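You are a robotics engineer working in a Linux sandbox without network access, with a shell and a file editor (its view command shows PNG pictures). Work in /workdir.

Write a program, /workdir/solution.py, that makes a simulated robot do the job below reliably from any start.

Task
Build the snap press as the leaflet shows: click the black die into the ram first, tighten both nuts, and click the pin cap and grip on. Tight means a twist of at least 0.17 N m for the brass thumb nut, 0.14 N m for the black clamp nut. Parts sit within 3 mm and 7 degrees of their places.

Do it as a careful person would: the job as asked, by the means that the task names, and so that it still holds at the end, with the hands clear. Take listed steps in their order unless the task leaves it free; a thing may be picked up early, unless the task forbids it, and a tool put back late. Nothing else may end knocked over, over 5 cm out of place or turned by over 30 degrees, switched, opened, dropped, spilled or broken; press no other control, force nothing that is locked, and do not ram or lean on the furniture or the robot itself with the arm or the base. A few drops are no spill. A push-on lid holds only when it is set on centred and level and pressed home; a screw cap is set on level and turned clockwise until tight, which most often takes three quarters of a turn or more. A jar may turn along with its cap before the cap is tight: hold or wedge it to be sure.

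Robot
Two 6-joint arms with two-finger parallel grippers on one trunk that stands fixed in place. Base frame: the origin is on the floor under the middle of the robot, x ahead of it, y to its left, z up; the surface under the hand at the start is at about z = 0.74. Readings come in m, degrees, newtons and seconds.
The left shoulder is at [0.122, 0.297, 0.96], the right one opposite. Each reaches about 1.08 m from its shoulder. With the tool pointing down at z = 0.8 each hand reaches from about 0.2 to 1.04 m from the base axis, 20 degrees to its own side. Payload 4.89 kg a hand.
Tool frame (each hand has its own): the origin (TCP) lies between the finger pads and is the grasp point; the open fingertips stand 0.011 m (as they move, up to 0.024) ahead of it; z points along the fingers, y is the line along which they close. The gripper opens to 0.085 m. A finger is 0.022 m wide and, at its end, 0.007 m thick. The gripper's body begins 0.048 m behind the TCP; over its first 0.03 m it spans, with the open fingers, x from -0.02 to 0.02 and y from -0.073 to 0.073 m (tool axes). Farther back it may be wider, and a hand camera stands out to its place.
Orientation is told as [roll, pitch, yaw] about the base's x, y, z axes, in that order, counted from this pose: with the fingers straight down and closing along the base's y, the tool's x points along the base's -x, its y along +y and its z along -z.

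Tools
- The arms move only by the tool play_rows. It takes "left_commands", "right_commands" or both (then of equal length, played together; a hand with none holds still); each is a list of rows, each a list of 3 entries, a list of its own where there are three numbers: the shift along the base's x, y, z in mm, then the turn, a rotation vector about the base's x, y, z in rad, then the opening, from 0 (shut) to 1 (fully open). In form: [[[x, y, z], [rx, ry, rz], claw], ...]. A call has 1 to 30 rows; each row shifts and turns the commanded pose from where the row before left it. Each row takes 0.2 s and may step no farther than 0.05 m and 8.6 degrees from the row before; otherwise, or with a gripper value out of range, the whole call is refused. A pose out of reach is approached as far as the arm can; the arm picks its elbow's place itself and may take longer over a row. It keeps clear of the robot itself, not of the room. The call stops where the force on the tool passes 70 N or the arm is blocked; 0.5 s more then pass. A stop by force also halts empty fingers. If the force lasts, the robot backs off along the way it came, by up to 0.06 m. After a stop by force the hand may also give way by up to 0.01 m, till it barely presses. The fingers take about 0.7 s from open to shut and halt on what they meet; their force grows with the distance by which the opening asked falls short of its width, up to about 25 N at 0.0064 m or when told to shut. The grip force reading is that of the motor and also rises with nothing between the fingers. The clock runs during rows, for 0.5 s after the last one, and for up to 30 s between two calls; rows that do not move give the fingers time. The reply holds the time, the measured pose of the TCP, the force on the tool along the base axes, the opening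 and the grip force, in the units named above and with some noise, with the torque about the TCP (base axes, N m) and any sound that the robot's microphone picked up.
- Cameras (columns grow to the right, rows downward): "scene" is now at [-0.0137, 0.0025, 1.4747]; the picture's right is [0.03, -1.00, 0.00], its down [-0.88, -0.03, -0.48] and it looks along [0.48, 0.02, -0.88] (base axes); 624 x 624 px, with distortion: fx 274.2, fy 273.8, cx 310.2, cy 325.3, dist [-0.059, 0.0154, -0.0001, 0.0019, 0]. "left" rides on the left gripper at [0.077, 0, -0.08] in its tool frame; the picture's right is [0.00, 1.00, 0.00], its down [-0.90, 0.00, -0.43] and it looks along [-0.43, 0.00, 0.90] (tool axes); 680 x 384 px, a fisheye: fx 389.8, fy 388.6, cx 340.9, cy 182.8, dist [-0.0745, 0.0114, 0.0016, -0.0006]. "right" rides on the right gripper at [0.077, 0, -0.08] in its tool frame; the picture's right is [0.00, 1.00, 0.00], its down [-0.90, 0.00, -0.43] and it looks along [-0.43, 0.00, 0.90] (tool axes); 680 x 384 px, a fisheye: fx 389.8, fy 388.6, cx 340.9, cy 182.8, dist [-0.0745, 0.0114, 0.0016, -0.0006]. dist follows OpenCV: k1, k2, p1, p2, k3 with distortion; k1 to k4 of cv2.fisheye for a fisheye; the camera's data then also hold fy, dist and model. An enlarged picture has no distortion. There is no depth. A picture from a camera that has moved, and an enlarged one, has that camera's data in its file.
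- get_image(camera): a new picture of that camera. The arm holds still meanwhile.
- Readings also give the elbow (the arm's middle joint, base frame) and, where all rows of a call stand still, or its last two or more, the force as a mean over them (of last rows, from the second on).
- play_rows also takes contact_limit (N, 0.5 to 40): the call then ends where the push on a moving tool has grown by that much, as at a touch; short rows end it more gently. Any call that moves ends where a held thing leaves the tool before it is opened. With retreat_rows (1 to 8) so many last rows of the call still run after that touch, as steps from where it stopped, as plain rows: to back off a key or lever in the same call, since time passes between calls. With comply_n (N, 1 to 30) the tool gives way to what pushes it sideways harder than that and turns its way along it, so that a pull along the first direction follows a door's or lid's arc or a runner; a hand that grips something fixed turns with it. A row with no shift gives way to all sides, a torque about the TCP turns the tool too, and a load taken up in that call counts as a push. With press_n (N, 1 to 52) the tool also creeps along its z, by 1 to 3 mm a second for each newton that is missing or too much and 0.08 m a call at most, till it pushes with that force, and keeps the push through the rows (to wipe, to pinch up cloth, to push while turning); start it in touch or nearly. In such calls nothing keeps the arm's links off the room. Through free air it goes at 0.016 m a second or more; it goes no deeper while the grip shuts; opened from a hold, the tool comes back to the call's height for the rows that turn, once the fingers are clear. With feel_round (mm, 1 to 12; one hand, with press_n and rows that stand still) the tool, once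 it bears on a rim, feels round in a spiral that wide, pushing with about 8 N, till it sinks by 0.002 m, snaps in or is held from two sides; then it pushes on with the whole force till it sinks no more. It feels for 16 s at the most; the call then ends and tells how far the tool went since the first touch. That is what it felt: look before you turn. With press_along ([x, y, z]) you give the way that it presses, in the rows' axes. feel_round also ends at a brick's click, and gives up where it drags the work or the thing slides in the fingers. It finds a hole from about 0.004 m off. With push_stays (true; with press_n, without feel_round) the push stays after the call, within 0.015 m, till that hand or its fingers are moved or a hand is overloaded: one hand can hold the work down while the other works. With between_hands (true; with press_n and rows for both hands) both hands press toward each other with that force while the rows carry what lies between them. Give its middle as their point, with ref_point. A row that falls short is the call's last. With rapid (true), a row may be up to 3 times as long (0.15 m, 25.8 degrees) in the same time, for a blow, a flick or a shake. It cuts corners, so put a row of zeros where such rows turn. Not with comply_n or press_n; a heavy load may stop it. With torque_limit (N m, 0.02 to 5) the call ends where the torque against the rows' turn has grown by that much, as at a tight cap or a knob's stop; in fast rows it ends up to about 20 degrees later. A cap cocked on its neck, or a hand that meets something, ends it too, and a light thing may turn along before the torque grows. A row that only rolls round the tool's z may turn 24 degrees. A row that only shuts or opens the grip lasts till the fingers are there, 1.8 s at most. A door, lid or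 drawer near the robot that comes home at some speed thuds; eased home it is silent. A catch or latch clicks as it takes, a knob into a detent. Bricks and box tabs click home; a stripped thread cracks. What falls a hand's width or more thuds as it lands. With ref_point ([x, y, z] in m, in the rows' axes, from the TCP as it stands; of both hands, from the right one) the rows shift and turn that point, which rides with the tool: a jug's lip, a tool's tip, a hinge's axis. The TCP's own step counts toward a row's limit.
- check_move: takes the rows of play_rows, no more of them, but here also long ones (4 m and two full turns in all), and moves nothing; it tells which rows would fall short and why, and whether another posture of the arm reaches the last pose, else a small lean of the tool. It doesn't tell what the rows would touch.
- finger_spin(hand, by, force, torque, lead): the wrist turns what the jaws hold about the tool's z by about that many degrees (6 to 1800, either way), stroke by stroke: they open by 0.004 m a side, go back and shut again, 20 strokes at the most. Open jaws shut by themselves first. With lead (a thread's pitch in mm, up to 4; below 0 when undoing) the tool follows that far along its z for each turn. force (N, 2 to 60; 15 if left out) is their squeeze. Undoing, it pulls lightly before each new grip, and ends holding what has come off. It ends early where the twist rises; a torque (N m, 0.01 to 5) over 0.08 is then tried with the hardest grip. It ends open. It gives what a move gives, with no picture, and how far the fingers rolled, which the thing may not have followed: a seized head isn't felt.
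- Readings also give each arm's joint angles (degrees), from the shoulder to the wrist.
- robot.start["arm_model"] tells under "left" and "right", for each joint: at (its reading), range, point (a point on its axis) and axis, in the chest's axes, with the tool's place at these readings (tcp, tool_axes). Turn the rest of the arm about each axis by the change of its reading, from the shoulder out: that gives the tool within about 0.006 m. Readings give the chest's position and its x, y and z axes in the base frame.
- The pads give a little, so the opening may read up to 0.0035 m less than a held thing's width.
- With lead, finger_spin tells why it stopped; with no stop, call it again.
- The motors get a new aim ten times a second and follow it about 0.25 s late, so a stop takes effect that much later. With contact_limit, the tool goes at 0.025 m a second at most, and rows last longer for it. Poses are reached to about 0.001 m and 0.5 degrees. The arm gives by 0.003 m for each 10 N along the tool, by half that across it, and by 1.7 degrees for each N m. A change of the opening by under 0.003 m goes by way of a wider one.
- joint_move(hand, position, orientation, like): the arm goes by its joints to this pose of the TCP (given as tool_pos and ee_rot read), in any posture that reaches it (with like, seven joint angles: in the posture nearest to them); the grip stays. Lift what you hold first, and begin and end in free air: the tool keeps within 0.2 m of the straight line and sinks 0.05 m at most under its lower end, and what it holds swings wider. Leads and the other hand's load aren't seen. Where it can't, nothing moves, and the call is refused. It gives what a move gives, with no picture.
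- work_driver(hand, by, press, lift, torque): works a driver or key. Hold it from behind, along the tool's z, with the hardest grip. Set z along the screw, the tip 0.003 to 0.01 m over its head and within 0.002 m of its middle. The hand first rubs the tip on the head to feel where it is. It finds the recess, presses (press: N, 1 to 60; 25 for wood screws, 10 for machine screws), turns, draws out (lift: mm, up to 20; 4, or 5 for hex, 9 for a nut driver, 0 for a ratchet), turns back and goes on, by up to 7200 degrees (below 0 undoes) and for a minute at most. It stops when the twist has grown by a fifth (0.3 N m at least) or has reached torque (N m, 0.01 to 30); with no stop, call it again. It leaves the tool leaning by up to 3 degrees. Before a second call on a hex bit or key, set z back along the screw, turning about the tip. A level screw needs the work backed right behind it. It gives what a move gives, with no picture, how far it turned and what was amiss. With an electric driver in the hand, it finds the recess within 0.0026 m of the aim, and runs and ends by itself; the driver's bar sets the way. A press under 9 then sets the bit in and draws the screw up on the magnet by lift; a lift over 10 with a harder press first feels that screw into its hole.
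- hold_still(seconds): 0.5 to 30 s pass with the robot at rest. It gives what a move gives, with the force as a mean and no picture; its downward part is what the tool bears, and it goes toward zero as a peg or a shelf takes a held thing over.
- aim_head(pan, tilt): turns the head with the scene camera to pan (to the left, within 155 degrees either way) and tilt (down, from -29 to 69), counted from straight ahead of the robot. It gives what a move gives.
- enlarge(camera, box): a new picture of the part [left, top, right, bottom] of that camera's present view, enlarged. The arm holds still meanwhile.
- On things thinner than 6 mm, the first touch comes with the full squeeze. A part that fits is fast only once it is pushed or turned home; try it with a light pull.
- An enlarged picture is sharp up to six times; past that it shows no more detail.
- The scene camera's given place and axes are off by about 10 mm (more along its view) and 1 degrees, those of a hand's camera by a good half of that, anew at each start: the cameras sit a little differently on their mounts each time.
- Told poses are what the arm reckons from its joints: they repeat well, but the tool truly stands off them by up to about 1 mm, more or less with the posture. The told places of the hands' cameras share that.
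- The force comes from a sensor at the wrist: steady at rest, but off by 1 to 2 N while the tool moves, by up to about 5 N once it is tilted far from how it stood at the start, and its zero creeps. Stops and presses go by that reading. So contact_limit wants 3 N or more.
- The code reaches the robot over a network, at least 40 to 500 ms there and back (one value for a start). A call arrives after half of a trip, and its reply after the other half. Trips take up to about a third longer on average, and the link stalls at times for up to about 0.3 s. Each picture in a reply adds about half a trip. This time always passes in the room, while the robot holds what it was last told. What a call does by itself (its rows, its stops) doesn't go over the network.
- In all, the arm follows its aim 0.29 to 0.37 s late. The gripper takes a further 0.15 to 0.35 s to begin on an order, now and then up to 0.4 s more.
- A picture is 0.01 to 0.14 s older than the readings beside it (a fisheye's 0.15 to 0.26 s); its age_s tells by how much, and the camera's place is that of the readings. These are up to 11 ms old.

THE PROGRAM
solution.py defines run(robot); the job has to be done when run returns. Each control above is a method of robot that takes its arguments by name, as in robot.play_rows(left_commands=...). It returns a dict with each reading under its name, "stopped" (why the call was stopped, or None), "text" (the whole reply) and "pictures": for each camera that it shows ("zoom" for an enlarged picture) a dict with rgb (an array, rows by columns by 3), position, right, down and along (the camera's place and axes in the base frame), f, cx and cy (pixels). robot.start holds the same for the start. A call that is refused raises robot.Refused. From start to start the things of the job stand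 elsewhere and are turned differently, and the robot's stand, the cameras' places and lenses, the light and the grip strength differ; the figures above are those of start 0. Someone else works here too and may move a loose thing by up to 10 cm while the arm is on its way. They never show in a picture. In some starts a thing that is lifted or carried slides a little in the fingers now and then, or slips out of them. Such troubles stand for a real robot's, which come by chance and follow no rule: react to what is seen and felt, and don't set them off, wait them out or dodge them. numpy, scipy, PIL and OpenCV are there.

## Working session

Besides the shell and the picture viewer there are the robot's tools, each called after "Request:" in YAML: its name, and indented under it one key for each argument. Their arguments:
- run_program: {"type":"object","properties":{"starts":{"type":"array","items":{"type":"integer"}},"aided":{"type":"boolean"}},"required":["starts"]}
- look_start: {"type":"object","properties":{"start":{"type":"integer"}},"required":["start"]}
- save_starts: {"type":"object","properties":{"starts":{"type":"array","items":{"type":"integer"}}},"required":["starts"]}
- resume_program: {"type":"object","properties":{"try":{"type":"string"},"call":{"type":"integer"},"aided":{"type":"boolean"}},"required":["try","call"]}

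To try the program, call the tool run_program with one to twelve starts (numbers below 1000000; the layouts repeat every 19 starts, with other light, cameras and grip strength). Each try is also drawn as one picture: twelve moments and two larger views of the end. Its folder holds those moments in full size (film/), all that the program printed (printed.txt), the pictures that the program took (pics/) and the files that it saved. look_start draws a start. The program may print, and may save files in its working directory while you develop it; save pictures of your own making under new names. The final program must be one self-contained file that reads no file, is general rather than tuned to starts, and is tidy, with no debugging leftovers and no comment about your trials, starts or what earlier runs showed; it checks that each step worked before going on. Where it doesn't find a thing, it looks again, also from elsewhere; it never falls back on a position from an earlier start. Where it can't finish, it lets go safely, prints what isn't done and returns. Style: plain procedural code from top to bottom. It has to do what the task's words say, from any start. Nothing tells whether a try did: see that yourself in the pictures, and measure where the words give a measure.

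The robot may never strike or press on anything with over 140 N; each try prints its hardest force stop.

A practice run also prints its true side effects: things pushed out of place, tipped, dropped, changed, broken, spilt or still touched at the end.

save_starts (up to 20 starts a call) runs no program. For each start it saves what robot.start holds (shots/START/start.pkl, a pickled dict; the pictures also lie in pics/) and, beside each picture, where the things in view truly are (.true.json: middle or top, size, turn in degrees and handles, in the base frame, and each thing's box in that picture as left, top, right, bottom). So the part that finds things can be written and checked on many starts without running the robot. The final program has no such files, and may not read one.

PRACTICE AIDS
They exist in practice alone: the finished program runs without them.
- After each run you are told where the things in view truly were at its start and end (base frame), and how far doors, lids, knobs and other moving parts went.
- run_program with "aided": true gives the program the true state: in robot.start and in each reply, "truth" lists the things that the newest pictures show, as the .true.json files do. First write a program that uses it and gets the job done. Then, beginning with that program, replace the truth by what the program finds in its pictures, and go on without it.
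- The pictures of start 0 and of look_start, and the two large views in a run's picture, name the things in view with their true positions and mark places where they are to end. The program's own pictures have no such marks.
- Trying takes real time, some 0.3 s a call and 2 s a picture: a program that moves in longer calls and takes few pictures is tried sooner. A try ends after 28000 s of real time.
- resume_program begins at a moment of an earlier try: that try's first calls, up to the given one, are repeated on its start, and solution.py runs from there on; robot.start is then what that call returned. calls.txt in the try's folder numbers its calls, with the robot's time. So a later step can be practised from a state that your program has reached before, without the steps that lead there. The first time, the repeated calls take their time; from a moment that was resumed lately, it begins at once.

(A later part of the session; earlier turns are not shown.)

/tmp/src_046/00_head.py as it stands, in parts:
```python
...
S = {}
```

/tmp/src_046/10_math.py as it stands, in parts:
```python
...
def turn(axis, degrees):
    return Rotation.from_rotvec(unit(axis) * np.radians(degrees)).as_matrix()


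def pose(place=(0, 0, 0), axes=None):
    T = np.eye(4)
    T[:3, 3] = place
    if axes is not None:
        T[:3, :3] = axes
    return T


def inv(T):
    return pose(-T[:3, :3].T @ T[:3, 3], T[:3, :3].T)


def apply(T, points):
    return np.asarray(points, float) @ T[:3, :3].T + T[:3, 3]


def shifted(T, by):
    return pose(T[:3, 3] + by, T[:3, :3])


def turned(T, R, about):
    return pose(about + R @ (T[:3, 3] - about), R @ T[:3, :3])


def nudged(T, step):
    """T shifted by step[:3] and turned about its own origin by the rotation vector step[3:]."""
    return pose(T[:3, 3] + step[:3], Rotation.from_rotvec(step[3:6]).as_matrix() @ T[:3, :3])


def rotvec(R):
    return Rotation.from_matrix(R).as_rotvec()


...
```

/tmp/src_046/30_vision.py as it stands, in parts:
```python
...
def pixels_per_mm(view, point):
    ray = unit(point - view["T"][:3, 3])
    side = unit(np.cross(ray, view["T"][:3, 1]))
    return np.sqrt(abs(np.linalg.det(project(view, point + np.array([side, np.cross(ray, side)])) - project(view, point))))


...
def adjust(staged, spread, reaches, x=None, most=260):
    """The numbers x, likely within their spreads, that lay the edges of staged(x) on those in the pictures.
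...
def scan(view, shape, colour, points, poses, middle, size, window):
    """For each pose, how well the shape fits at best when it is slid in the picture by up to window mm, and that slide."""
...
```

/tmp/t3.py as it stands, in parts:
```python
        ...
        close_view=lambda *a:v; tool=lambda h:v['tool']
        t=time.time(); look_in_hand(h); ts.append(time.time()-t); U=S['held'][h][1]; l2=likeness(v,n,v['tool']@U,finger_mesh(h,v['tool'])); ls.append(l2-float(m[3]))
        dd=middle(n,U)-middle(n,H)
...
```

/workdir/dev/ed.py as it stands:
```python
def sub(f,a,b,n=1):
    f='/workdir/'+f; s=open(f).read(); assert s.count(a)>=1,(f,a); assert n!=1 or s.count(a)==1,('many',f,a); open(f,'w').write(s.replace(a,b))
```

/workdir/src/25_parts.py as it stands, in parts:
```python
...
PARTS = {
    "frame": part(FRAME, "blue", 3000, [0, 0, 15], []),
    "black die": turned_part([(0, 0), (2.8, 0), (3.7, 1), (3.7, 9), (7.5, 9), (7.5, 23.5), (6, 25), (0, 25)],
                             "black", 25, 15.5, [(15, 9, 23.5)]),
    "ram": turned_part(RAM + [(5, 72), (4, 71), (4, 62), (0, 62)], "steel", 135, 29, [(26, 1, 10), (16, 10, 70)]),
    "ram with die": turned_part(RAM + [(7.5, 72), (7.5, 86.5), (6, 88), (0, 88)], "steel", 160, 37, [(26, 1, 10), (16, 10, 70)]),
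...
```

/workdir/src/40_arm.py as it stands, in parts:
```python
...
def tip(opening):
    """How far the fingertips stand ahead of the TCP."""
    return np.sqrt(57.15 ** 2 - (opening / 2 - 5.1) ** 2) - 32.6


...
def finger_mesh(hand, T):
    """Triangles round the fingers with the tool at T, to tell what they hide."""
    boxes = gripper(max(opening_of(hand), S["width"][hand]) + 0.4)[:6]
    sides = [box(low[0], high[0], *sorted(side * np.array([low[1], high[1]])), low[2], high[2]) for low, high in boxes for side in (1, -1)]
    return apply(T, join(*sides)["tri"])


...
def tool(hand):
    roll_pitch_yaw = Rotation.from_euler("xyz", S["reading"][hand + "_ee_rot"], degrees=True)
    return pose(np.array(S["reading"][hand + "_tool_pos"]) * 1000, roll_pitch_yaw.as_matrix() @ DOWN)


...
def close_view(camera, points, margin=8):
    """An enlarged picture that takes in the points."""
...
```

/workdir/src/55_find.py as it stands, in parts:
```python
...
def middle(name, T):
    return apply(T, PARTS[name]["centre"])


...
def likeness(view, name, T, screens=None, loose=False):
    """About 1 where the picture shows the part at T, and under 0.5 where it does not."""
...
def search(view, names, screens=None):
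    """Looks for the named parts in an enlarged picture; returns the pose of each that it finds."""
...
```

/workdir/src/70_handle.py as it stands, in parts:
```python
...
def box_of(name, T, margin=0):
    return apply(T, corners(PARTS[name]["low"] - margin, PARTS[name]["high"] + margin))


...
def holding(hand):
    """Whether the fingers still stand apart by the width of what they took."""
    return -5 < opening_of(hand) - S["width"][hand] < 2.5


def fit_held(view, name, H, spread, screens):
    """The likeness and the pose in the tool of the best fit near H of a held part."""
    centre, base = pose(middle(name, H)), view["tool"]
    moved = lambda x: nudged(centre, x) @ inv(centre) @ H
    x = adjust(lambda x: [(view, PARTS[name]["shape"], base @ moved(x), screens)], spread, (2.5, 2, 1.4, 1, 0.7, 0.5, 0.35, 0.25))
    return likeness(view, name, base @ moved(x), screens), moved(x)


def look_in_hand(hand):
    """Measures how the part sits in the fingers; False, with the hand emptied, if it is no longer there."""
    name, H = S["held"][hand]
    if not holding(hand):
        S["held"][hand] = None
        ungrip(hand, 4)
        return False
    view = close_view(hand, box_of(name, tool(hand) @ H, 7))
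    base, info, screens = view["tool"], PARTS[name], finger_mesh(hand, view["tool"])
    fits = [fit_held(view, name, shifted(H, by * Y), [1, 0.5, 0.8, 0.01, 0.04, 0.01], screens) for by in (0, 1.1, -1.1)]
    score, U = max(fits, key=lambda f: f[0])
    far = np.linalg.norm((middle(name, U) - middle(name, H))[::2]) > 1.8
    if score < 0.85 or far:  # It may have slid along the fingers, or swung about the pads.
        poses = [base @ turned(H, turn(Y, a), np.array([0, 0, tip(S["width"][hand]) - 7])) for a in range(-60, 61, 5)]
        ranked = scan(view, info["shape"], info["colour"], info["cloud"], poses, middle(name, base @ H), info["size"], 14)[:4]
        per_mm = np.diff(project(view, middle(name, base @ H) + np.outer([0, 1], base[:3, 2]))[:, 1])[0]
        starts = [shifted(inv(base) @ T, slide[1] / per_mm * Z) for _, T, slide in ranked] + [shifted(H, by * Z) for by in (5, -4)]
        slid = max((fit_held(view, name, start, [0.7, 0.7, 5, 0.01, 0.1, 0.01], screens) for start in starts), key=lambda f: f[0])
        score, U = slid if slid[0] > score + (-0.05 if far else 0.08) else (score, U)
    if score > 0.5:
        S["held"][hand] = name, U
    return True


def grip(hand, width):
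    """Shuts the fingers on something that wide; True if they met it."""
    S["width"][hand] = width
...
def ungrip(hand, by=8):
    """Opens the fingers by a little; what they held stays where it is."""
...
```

```bash
cd /workdir; cat >> dev/ed.py <<'EOF'
import re
def swap(F,name,new):
    s=open(F).read(); m=re.search(r'^def %s\(.*?(?=^\n\n(?:def |# ---|[A-Z]+ = )|\Z)'%name,s,re.S|re.M); open(F,'w').write(s[:m.start()]+new.lstrip('\n')+s[m.end():])
EOF
cat > /tmp/e4.py <<'EOF'
exec(open('dev/ed.py').read())
F='src/70_handle.py'
s=open(F).read(); a=s.index('def fit_held'); b=s.index('def look_in_hand'); open(F,'w').write(s[:a]+s[b:])
swap(F,'look_in_hand','''
def look_in_hand(hand):
    """Measures how the part sits in the fingers, where it may have slid or swung; False, with the hand emptied, if it is gone."""
    name, H = S["held"][hand]
    if not holding(hand):
        S["held"][hand] = None
        ungrip(hand, 4)
        return False
    view = close_view(hand, box_of(name, tool(hand) @ H, 7))
    base, info, screens, pads = view["tool"], PARTS[name], finger_mesh(hand, view["tool"]), (tip(S["width"][hand]) - 7) * Z
    swung = [base @ turned(H, turn(Y, a), pads) for a in range(-60, 61, 5)]
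    ranked = scan(view, info["shape"], info["colour"], info["cloud"], swung, middle(name, base @ H), info["size"], 14)[:4]
    down, scale = inv(base)[:3, :3] @ view["T"][:3, 1], pixels_per_mm(view, middle(name, base @ H))
    starts = [(shifted(H, by * Y), [1, 0.5, 0.8, 0.01, 0.04, 0.01]) for by in (0, 1.1, -1.1)]
    starts += [(shifted(H, by * Z), [0.7, 0.7, 4, 0.01, 0.06, 0.01]) for by in (3, 6, -4)]
    starts += [(shifted(inv(base) @ T, down * slide[1] / scale), [6, 0.7, 6, 0.01, 0.1, 0.01]) for _, T, slide in ranked]
    best = 0.45, H
    for start, spread in starts:
        moved = lambda x: nudged(pose(pads), x) @ pose(-pads) @ start
        U = moved(adjust(lambda x: [(view, info["shape"], base @ moved(x), screens)], spread, (2.5, 2, 1.4, 1, 0.7, 0.5, 0.35, 0.25)))
        change = U @ inv(H)
        unlikely = np.abs(apply(change, pads) - pads) @ [0.03, 0.01, 0.012] + 0.2 * np.linalg.norm(rotvec(change[:3, :3]))
        best = max(best, (likeness(view, name, base @ U, screens) - min(unlikely, 0.25), U), key=lambda b: b[0])
    S["held"][hand] = name, best[1]
    return True
''')
EOF
python3 /tmp/e4.py; (python3 /tmp/t3.py 'runs/046_start*' > /tmp/o46.txt 2>&1 &) ; python3 /tmp/t3.py 'runs/047_start*'; sleep 15; cat /tmp/o46.txt
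```

```text
047_start10 edge guide 48 l 1.10 -> 1.21 d [-0.87 -0.09 -0.25] -> [-0.88 -1.19 -0.23] rot 0.2 toolz [ 0.13 -0.99]
047_start10 edge guide 49 l 1.05 -> 1.15 d [-0.02 -0.14  0.06] -> [-0.07 -1.2   0.1 ] rot -0.2 toolz [ 0. -1.]
047_start10 head 61 l 1.02 -> 1.03 d [ 1.95 -0.3   4.38] -> [ 1.93 -0.35  4.4 ] rot 3.9 toolz [ 0.25 -0.97]
047_start10 head 63 l 0.85 -> 0.88 d [ 0.09 -0.1  -0.08] -> [-0.39 -0.18  0.82] rot -0.5 toolz [ 0.19 -0.98]
runs/047_start10 n 39 mean time 0.47 max 0.6 dl 0.027
047_start12 edge guide 50 l 1.13 -> 1.14 d [0.67 0.07 1.67] -> [0.64 0.08 1.85] rot 4.8 toolz [ 0.01 -1.  ]
047_start12 lever 113 l 1.02 -> 1.02 d [-0.15 -0.02  0.27] -> [-0.21  0.14  1.71] rot 0.4 toolz [ 0. -1.]
runs/047_start12 n 38 mean time 0.51 max 0.7 dl 0.004
047_start13 lever 73 l 1.10 -> 1.09 d [-0.06 -0.21 -0.16] -> [ 0.24 -0.33  1.1 ] rot 1.4 toolz [ 0. -1.]
runs/047_start13 n 37 mean time 0.51 max 0.6 dl 0.006
047_start14 lever 83 l 1.25 -> 1.24 d [-0.74 -0.26  0.6 ] -> [-0.41 -0.06 -0.22] rot -0.2 toolz [ 0. -1.]
047_start14 pin 95 l 0.82 -> 0.81 d [-2.11  0.41  1.11] -> [-0.2   1.47  0.15] rot -0.5 toolz [ 0.49 -0.87]
runs/047_start14 n 39 mean time 0.47 max 0.6 dl 0.008
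047_start15 edge guide 32 l 0.97 -> 1.00 d [-0.63 -0.2   0.24] -> [-0.37 -1.05 -0.01] rot -0.4 toolz [ 0. -1.]
047_start15 edge guide 33 l 1.09 -> 1.15 d [-0.25 -0.08  0.26] -> [-0.22 -1.17  0.23] rot -0.3 toolz [ 0.01 -1.  ]
047_start15 ram with die 59 l 1.17 -> 1.21 d [-0.63 -1.02 -0.88] -> [-0.04 -1.12 -1.65] rot -0.0 toolz [ 0.86 -0.5 ]
047_start15 pin 69 l 0.92 -> 0.95 d [ 0.34 -0.15  0.13] -> [ 0.31 -1.15  0.19] rot 0.2 toolz [ 0.5  -0.87]
047_start15 cap 73 l 1.15 -> 1.24 d [-0.4  -0.56 -0.43] -> [-1.37 -0.73  0.48] rot -1.6 toolz [ 0. -1.]
047_start15 cap 93 l 0.96 -> 1.10 d [-0.59 -0.69 -0.41] -> [ 0.26 -0.91 -1.56] rot -0.3 toolz [ 0.71 -0.71]
runs/047_start15 n 41 mean time 0.46 max 0.6 dl 0.022
047_start17 edge guide 28 l 1.20 -> 1.24 d [ 0.62  0.29 -0.13] -> [-0.07  0.61  0.56] rot -0.4 toolz [ 0.18 -0.98]
047_start17 pin 65 l 0.94 -> 0.93 d [ 0.08 -0.04 -0.08] -> [ 0.05 -0.1  -2.24] rot 0.2 toolz [ 0.35 -0.94]
runs/047_start17 n 35 mean time 0.49 max 0.6 dl 0.004
047_start4 thumb nut 53 l 1.13 -> 1.20 d [ 0.08 -0.98  0.03] -> [ 0.87 -1.1  -0.78] rot 0.6 toolz [-0. -1.]
runs/047_start4 n 40 mean time 0.47 max 0.6 dl 0.016
047_start5 black die 18 l 0.88 -> 0.92 d [ 4.46 -0.13 -0.36] -> [0.24 0.84 5.35] rot 0.3 toolz [-0. -1.]
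047_start5 head 72 l 0.88 -> 1.05 d [ 0.77 -0.14  0.28] -> [1.63 0.1  3.2 ] rot 2.7 toolz [ 0. -1.]
047_start5 head 74 l 0.83 -> 0.83 d [0.99 0.22 2.88] -> [0.96 0.28 2.93] rot 3.1 toolz [ 0.01 -1.  ]
047_start5 clamp nut 78 l 0.92 -> 1.06 d [-1.98  0.26 -1.62] -> [ 0.1   0.37 -4.2 ] rot -0.5 toolz [ 0.01 -1.  ]
047_start5 clamp nut 80 l 0.88 -> 0.99 d [ 0.06  0.26 -0.35] -> [ 1.95  0.25 -2.52] rot 0.2 toolz [ 0.03 -1.  ]
047_start5 pin 124 l 0.87 -> 1.06 d [-0.17  0.22 -0.25] -> [-0.14  1.62 -0.3 ] rot 0.8 toolz [ 0.58 -0.82]
runs/047_start5 n 43 mean time 0.44 max 0.6 dl 0.024
047_start8 black die 18 l 0.63 -> 0.93 d [-0.73 -0.04 -0.39] -> [-0.82 -1.34 -0.42] rot 0.9 toolz [-0. -1.]
047_start8 black die 19 l 0.66 -> 0.91 d [ 4.27  0.02 -5.87] -> [-0.14 -1.33 -0.16] rot 0.9 toolz [-0. -1.]
047_start8 lever 80 l 0.85 -> 0.75 d [ 0.12  0.12 -0.06] -> [ 0.04  0.11 -0.06] rot 0.1 toolz [ 0.26 -0.97]
047_start8 lever 82 l 0.81 -> 0.86 d [-5.93 -0.38 23.08] -> [-6.06 -0.35 23.19] rot -40.0 toolz [ 0.26 -0.97]
047_start8 lever 87 l 0.78 -> 0.86 d [ -0.21  -1.38 -10.97] -> [-0.21 -1.57  0.09] rot -0.2 toolz [ 0.26 -0.97]
047_start8 lever 90 l 1.07 -> 1.12 d [-0.07 -0.67 -0.13] -> [-1.02 -0.73  1.84] rot -0.8 toolz [-0.24 -0.97]
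047_start8 lever 91 l 1.05 -> 1.13 d [-0.19  0.08  0.2 ] -> [-0.65 -0.01  1.51] rot -0.8 toolz [-0.29 -0.96]
047_start8 cap 101 l 0.93 -> 1.06 d [-0.62 -0.98 -0.25] -> [ 0.14 -1.16 -1.2 ] rot 2.1 toolz [ 0.71 -0.71]
runs/047_start8 n 41 mean time 0.46 max 0.6 dl 0.030
runs/047_start9 n 40 mean time 0.44 max 0.8 dl 0.010
046_start0 thumb nut 34 l 1.16 -> 1.23 d [-0.2  -0.75 -0.37] -> [ 0.47 -0.85 -1.05] rot 0.1 toolz [ 0. -1.]
runs/046_start0 n 41 mean time 0.48 max 0.7 dl 0.017
046_start1 brass die 23 l 1.06 -> 1.09 d [-0.58 -1.03 -0.5 ] -> [-0.02 -1.12 -1.2 ] rot 0.8 toolz [-0. -1.]
046_start1 edge guide 28 l 1.19 -> 1.26 d [-0.85 -0.1  -0.04] -> [-2.   -0.15  1.09] rot -0.1 toolz [ 0. -1.]
046_start1 thumb nut 33 l 1.01 -> 1.17 d [ 0.77 -0.27  0.65] -> [ 1.68 -0.3   0.27] rot 5.7 toolz [ 0.15 -0.99]
046_start1 thumb nut 34 l 1.13 -> 1.22 d [-0.05 -0.03  0.09] -> [ 0.93 -0.02 -0.74] rot 4.1 toolz [ 0.26 -0.97]
046_start1 thumb nut 37 l 1.01 -> 1.17 d [-0.69 -0.72 -0.33] -> [ 0.61 -1.   -2.11] rot -0.0 toolz [ 0. -1.]
046_start1 thumb nut 38 l 1.13 -> 1.22 d [ 0.13 -0.34 -0.34] -> [ 1.42 -0.34 -1.91] rot 0.4 toolz [ 0.01 -1.  ]
046_start1 ram with die 69 l 0.71 -> 0.70 d [-0.57 -0.35  0.45] -> [-0.52 -0.36  0.35] rot -0.3 toolz [-0.02 -1.  ]
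046_start1 ram with die 70 l 0.74 -> 0.74 d [-0.2  -0.01  0.22] -> [-0.16 -0.01  0.14] rot 0.0 toolz [-0.02 -1.  ]
runs/046_start1 n 40 mean time 0.50 max 0.7 dl 0.021
046_start11 spring 54 l 0.80 -> 0.80 d [-1.87 -0.07  2.04] -> [-1.88 -0.08  2.04] rot -1.7 toolz [-0.87 -0.5 ]
046_start11 cap 72 l 1.16 -> 1.21 d [-0.51 -0.17 -0.2 ] -> [-1.22 -0.17  0.49] rot -1.0 toolz [ 0. -1.]
runs/046_start11 n 38 mean time 0.49 max 0.6 dl 0.010
046_start15 edge guide 32 l 0.93 -> 1.08 d [-0.51 -0.06 -0.06] -> [-0.56 -1.28 -0.02] rot -0.4 toolz [-0. -1.]
046_start15 edge guide 33 l 1.03 -> 1.16 d [-0.16 -0.   -0.08] -> [-0.32 -1.25  0.09] rot 0.3 toolz [ 0. -1.]
046_start15 thumb nut 41 l 1.17 -> 1.20 d [1.9  0.01 1.3 ] -> [ 0.59 -0.08  2.92] rot 0.2 toolz [ 0.02 -1.  ]
runs/046_start15 n 10 mean time 0.46 max 0.5 dl 0.054
046_start16 cap 68 l 1.16 -> 1.23 d [-0.08  0.42  0.12] -> [-1.05  0.27  1.07] rot -1.4 toolz [-0. -1.]
046_start16 pin 83 l 0.87 -> 0.91 d [ 0.08 -0.1   0.07] -> [-0.03  1.58 -0.06] rot 0.3 toolz [ 0.58 -0.82]
runs/046_start16 n 37 mean time 0.46 max 0.6 dl 0.011
046_start18 edge guide 29 l 1.14 -> 1.16 d [-0.45  0.02  0.26] -> [-0.34 -0.91 -0.32] rot -0.4 toolz [ 0. -1.]
046_start18 thumb nut 37 l 1.11 -> 1.21 d [ 0.62 -0.86  0.25] -> [ 1.86 -0.96 -0.75] rot 3.7 toolz [ 0.2  -0.98]
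046_start18 clamp nut 52 l 1.00 -> 1.07 d [ 0.4  -0.35  0.65] -> [-0.29 -0.56  1.6 ] rot 1.4 toolz [ 0.6 -0.8]
046_start18 clamp nut 56 l 1.02 -> 1.05 d [ 0.26 -0.1   0.39] -> [-0.48 -0.25  1.35] rot -1.0 toolz [-0.03 -1.  ]
046_start18 clamp nut 65 l 1.00 -> 1.03 d [ 0.52 -0.01  0.23] -> [-0.28 -0.06  1.27] rot -0.6 toolz [-0.05 -1.  ]
046_start18 clamp nut 68 l 0.97 -> 1.02 d [0.39 0.03 0.44] -> [-0.33 -0.08  1.43] rot -0.0 toolz [-0.04 -1.  ]
046_start18 ram with die 90 l 0.72 -> 0.74 d [-0.24 -0.1   0.25] -> [-0.19 -0.13  0.22] rot -0.1 toolz [-0.71 -0.71]
046_start18 lever 106 l 0.96 -> 1.10 d [-0.19  0.05  0.2 ] -> [ 1.44 -0.84  2.48] rot 2.9 toolz [-0.31 -0.95]
046_start18 lever 107 l 1.00 -> 1.10 d [-0.04 -0.39 -0.05] -> [ 1.08 -0.81  3.2 ] rot 2.7 toolz [-0.27 -0.96]
046_start18 lever 109 l 1.08 -> 1.14 d [ 0.03 -0.36  0.11] -> [ 0.99 -0.56  2.94] rot 2.5 toolz [-0.28 -0.96]
runs/046_start18 n 54 mean time 0.47 max 0.6 dl 0.028
runs/046_start2 n 37 mean time 0.47 max 0.6 dl 0.007
046_start3 black die 18 l 0.90 -> 1.13 d [0.25 0.09 0.33] -> [1.19 0.07 0.21] rot 6.9 toolz [ 0.14 -0.99]
046_start3 head 39 l 0.97 -> 0.98 d [2.4  0.18 4.43] -> [2.43 0.34 4.39] rot 3.0 toolz [-0.01 -1.  ]
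046_start3 clamp nut 44 l 1.03 -> 1.03 d [ 0.61 -0.03  5.64] -> [ 0.06 -0.07  6.2 ] rot -0.5 toolz [ 0. -1.]
046_start3 ram with die 66 l 1.02 -> 1.13 d [ 0.09 -0.05  1.1 ] -> [-0.89 -0.03  2.22] rot -0.3 toolz [-0.56 -0.83]
046_start3 ram with die 73 l 0.73 -> 0.73 d [-0.09  0.14  0.1 ] -> [-0.13  0.12  0.16] rot -0.3 toolz [-0.73 -0.68]
046_start3 pin 97 l 1.17 -> 1.17 d [-2.06 -0.17 -0.15] -> [-2.15 -0.18 -0.06] rot -1.0 toolz [-0.01 -0.96]
runs/046_start3 n 39 mean time 0.46 max 0.7 dl 0.021
046_start6 spring 63 l 1.18 -> 1.20 d [ 0.25 -0.38  0.13] -> [ 0.33 -1.34  0.31] rot -2.5 toolz [ 0.01 -1.  ]
046_start6 pin 84 l 0.85 -> 1.00 d [0.63 0.05 0.31] -> [ 0.74 -1.44  0.3 ] rot 0.1 toolz [ 0.5  -0.87]
046_start6 pin 85 l 0.84 -> 0.86 d [ 0.27 -0.02 -0.05] -> [ 0.21 -1.32 -0.02] rot -0.1 toolz [ 0.34 -0.94]
runs/046_start6 n 39 mean time 0.48 max 0.8 dl 0.020
046_start7 thumb nut 46 l 1.19 -> 1.22 d [-0.16  0.16 -0.62] -> [ 0.4   0.16 -1.34] rot -0.5 toolz [-0. -1.]
046_start7 spring 63 l 1.14 -> 1.24 d [ 0.31  0.19 -0.12] -> [-0.04  0.21  1.34] rot -2.3 toolz [ 0. -1.]
046_start7 spring 64 l 1.13 -> 1.26 d [ 0.15 -0.01 -0.04] -> [-0.16  0.01  1.34] rot -3.3 toolz [-0.04 -1.  ]
runs/046_start7 n 41 mean time 0.49 max 0.7 dl 0.013
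```

```bash
cd /workdir; cat > /tmp/e5.py <<'EOF'
exec(open('dev/ed.py').read())
F='src/70_handle.py'
sub(F,'''        change = U @ inv(H)
        unlikely = np.abs(apply(change, pads) - pads) @ [0.03, 0.01, 0.012] + 0.2 * np.linalg.norm(rotvec(change[:3, :3]))
        best = max(best, (likeness(view, name, base @ U, screens) - min(unlikely, 0.25), U), key=lambda b: b[0])
''','''        slip, swing_by = np.abs(apply(U @ inv(H), pads) - pads), np.linalg.norm(rotvec(U[:3, :3] @ H[:3, :3].T))
        odds = 0.1 * (spread[2] < 1 and np.hypot(*slip[::2]) < 1.8) - min(slip @ [0.03, 0.01, 0.012] + 0.2 * swing_by, 0.2)
        best = max(best, (likeness(view, name, base @ U, screens) + odds, U), key=lambda b: b[0])
''')
sub(F,'best = 0.45, H','best = 0.5, H')
EOF
python3 /tmp/e5.py; (python3 /tmp/t3.py 'runs/046_start*' > /tmp/o46.txt 2>&1 &) ; python3 /tmp/t3.py 'runs/047_start*' | grep -v "^runs"; sleep 15; grep -v "^runs" /tmp/o46.txt
```

```text
047_start10 edge guide 48 l 1.10 -> 1.21 d [-0.87 -0.09 -0.25] -> [-0.88 -1.19 -0.23] rot 0.2 toolz [ 0.13 -0.99]
047_start10 edge guide 49 l 1.05 -> 1.15 d [-0.02 -0.14  0.06] -> [-0.07 -1.2   0.1 ] rot -0.2 toolz [ 0. -1.]
047_start10 head 61 l 1.02 -> 1.03 d [ 1.95 -0.3   4.38] -> [ 1.93 -0.35  4.4 ] rot 3.9 toolz [ 0.25 -0.97]
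047_start12 edge guide 50 l 1.13 -> 1.14 d [0.67 0.07 1.67] -> [0.64 0.08 1.85] rot 4.8 toolz [ 0.01 -1.  ]
047_start14 lever 83 l 1.25 -> 1.24 d [-0.74 -0.26  0.6 ] -> [-0.41 -0.06 -0.22] rot -0.2 toolz [ 0. -1.]
047_start14 pin 95 l 0.82 -> 0.81 d [-2.11  0.41  1.11] -> [-0.2   1.47  0.15] rot -0.5 toolz [ 0.49 -0.87]
047_start15 edge guide 32 l 0.97 -> 1.00 d [-0.63 -0.2   0.24] -> [-0.37 -1.05 -0.01] rot -0.4 toolz [ 0. -1.]
047_start15 edge guide 33 l 1.09 -> 1.15 d [-0.25 -0.08  0.26] -> [-0.22 -1.17  0.23] rot -0.3 toolz [ 0.01 -1.  ]
047_start15 pin 69 l 0.92 -> 0.95 d [ 0.34 -0.15  0.13] -> [ 0.31 -1.15  0.19] rot 0.2 toolz [ 0.5  -0.87]
047_start5 black die 18 l 0.88 -> 0.92 d [ 4.46 -0.13 -0.36] -> [0.24 0.84 5.35] rot 0.3 toolz [-0. -1.]
047_start5 head 72 l 0.88 -> 0.98 d [ 0.77 -0.14  0.28] -> [2.71 0.02 0.99] rot 3.7 toolz [ 0. -1.]
047_start5 head 74 l 0.83 -> 0.66 d [0.99 0.22 2.88] -> [ 0.24 -0.01  0.19] rot 0.3 toolz [ 0.01 -1.  ]
047_start5 clamp nut 78 l 0.92 -> 1.06 d [-1.98  0.26 -1.62] -> [ 0.1   0.37 -4.2 ] rot -0.5 toolz [ 0.01 -1.  ]
047_start5 pin 124 l 0.87 -> 1.06 d [-0.17  0.22 -0.25] -> [-0.14  1.62 -0.3 ] rot 0.8 toolz [ 0.58 -0.82]
047_start8 black die 18 l 0.63 -> 0.93 d [-0.73 -0.04 -0.39] -> [-0.82 -1.34 -0.42] rot 0.9 toolz [-0. -1.]
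047_start8 black die 19 l 0.66 -> 0.91 d [ 4.27  0.02 -5.87] -> [-0.14 -1.33 -0.16] rot 0.9 toolz [-0. -1.]
047_start8 lever 80 l 0.85 -> 0.75 d [ 0.12  0.12 -0.06] -> [ 0.04  0.11 -0.06] rot 0.1 toolz [ 0.26 -0.97]
047_start8 lever 82 l 0.81 -> 0.86 d [-5.93 -0.38 23.08] -> [-6.06 -0.35 23.19] rot -40.0 toolz [ 0.26 -0.97]
047_start8 lever 87 l 0.78 -> 0.86 d [ -0.21  -1.38 -10.97] -> [-0.21 -1.57  0.09] rot -0.2 toolz [ 0.26 -0.97]
046_start1 thumb nut 33 l 1.01 -> 1.17 d [ 0.77 -0.27  0.65] -> [ 1.68 -0.3   0.27] rot 5.7 toolz [ 0.15 -0.99]
046_start1 ram with die 69 l 0.71 -> 0.70 d [-0.57 -0.35  0.45] -> [-0.52 -0.36  0.35] rot -0.3 toolz [-0.02 -1.  ]
046_start1 ram with die 70 l 0.74 -> 0.74 d [-0.2  -0.01  0.22] -> [-0.16 -0.04  0.14] rot 0.0 toolz [-0.02 -1.  ]
046_start11 spring 54 l 0.80 -> 0.66 d [-1.87 -0.07  2.04] -> [ 0.18 -0.03  0.31] rot 0.0 toolz [-0.87 -0.5 ]
046_start15 edge guide 32 l 0.93 -> 1.08 d [-0.51 -0.06 -0.06] -> [-0.56 -1.28 -0.02] rot -0.4 toolz [-0. -1.]
046_start15 edge guide 33 l 1.03 -> 1.16 d [-0.16 -0.   -0.08] -> [-0.32 -1.25  0.09] rot 0.3 toolz [ 0. -1.]
046_start15 thumb nut 41 l 1.17 -> 1.20 d [1.9  0.01 1.3 ] -> [ 0.59 -0.08  2.92] rot 0.2 toolz [ 0.02 -1.  ]
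046_start16 pin 83 l 0.87 -> 0.91 d [ 0.08 -0.1   0.07] -> [-0.03  1.58 -0.06] rot 0.3 toolz [ 0.58 -0.82]
046_start18 edge guide 29 l 1.14 -> 1.16 d [-0.45  0.02  0.26] -> [-0.34 -0.91 -0.32] rot -0.4 toolz [ 0. -1.]
046_start18 ram with die 90 l 0.72 -> 0.74 d [-0.24 -0.1   0.25] -> [-0.19 -0.13  0.22] rot -0.1 toolz [-0.71 -0.71]
046_start3 black die 18 l 0.90 -> 1.13 d [0.25 0.09 0.33] -> [1.19 0.07 0.21] rot 6.9 toolz [ 0.14 -0.99]
046_start3 head 39 l 0.97 -> 0.98 d [2.4  0.18 4.43] -> [2.43 0.34 4.39] rot 3.0 toolz [-0.01 -1.  ]
046_start3 clamp nut 44 l 1.03 -> 1.03 d [ 0.61 -0.03  5.64] -> [ 0.06 -0.07  6.2 ] rot -0.5 toolz [ 0. -1.]
046_start3 ram with die 66 l 1.02 -> 1.13 d [ 0.09 -0.05  1.1 ] -> [-0.89 -0.03  2.22] rot -0.3 toolz [-0.56 -0.83]
046_start3 ram with die 73 l 0.73 -> 0.73 d [-0.09  0.14  0.1 ] -> [-0.13  0.12  0.16] rot -0.3 toolz [-0.73 -0.68]
046_start3 pin 97 l 1.17 -> 1.17 d [-2.06 -0.17 -0.15] -> [-2.15 -0.18 -0.06] rot -1.0 toolz [-0.01 -0.96]
046_start6 spring 63 l 1.18 -> 1.20 d [ 0.25 -0.38  0.13] -> [ 0.33 -1.34  0.31] rot -2.5 toolz [ 0.01 -1.  ]
046_start6 pin 84 l 0.85 -> 1.00 d [0.63 0.05 0.31] -> [ 0.74 -1.44  0.3 ] rot 0.1 toolz [ 0.5  -0.87]
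046_start6 pin 85 l 0.84 -> 0.86 d [ 0.27 -0.02 -0.05] -> [ 0.21 -1.32 -0.02] rot -0.1 toolz [ 0.34 -0.94]
```

```bash
cd /workdir && ls && cat build.sh && wc -l src/* && ls runs | tail -15 && cat dev/brief.sh
```

```text
D
G
__pycache__
build.sh
dev
mont.py
pics
runs
shots
solution.py
src
start0
tab.py
#!/bin/bash
# build.sh [dev file]: with a dev file, adds the helpers and that file; without, builds the final program
cd /workdir
if [ -n "$1" ]; then cat src/*.py dev/devkit.py "$@" > solution.py; else cat src/*.py > solution.py; fi
python3 -m py_compile solution.py && wc -l solution.py
    25 src/00_head.py
    68 src/10_math.py
    73 src/20_mesh.py
   137 src/25_parts.py
   234 src/30_vision.py
   364 src/40_arm.py
    99 src/50_survey.py
   239 src/55_find.py
   171 src/60_plan.py
   263 src/70_handle.py
   406 src/80_build.py
    68 src/90_run.py
  2147 total
046_start18
046_start2
046_start3
046_start6
046_start7
047_start10
047_start12
047_start13
047_start14
047_start15
047_start17
047_start4
047_start5
047_start8
047_start9
#!/bin/bash
# brief.sh RUNDIR...: only the lines that tell of something odd
for d in "$@"; do echo "=== $d"; python3 - "$d" <<'PY'
import re,sys
L=open(sys.argv[1]+'/log.txt').read().split('\n'); t0=0; times=[]
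for l in L:
    odd=False
    m=re.search(r' l (-?[\d.]+) ',l)
    if ' loose ' in l: odd=float(m[1])<0.8 or float(re.search(r'moved ([\d.]+)',l)[1])>6
    elif ' in hand ' in l: odd=float(m[1])<0.7 or max(abs(float(x)) for x in re.search(r' d \[([^\]]*)\]',l)[1].split())>2.5
    elif ' slid ' in l: odd='False' in l
    elif ' confirm ' in l: odd=float(re.search(r' s ([\d.]+)',l)[1])<0.5 or max(abs(float(x)) for x in re.search(r'off seat \[([^\]]*)\]',l)[1].split())>1.6 or float(re.search(r'tilt ([\d.]+)',l)[1])>3
    elif ' sight ' in l: odd=float(re.search(r' s ([\d.]+)',l)[1])<0.5
    elif ' pinch ' in l: l=l[:l.index(')')+7]+' n=%d'%l.count('/'); odd=True
    elif ' == ' in l: odd='False' in l; t=int(re.search(r' (\d+)s\]',l)[1]); times.append(t-t0); t0=t
    elif ' push ' in l: odd=float(re.search(r'short (-?[\d.]+)',l)[1])>1.8 and not 6<float(re.search(r'short (-?[\d.]+)',l)[1])<9
    elif re.search('NOWAY|ROOM|ASIDE|TROUBLE|LOST|SEEK|sought|pop|thud|feel_round|check_move (?!,)',l) and not l.startswith(('    ','  File')): odd=True
    if odd: print(re.sub(r' +',' ',l)[:190])
print('times',times)
PY
done
```

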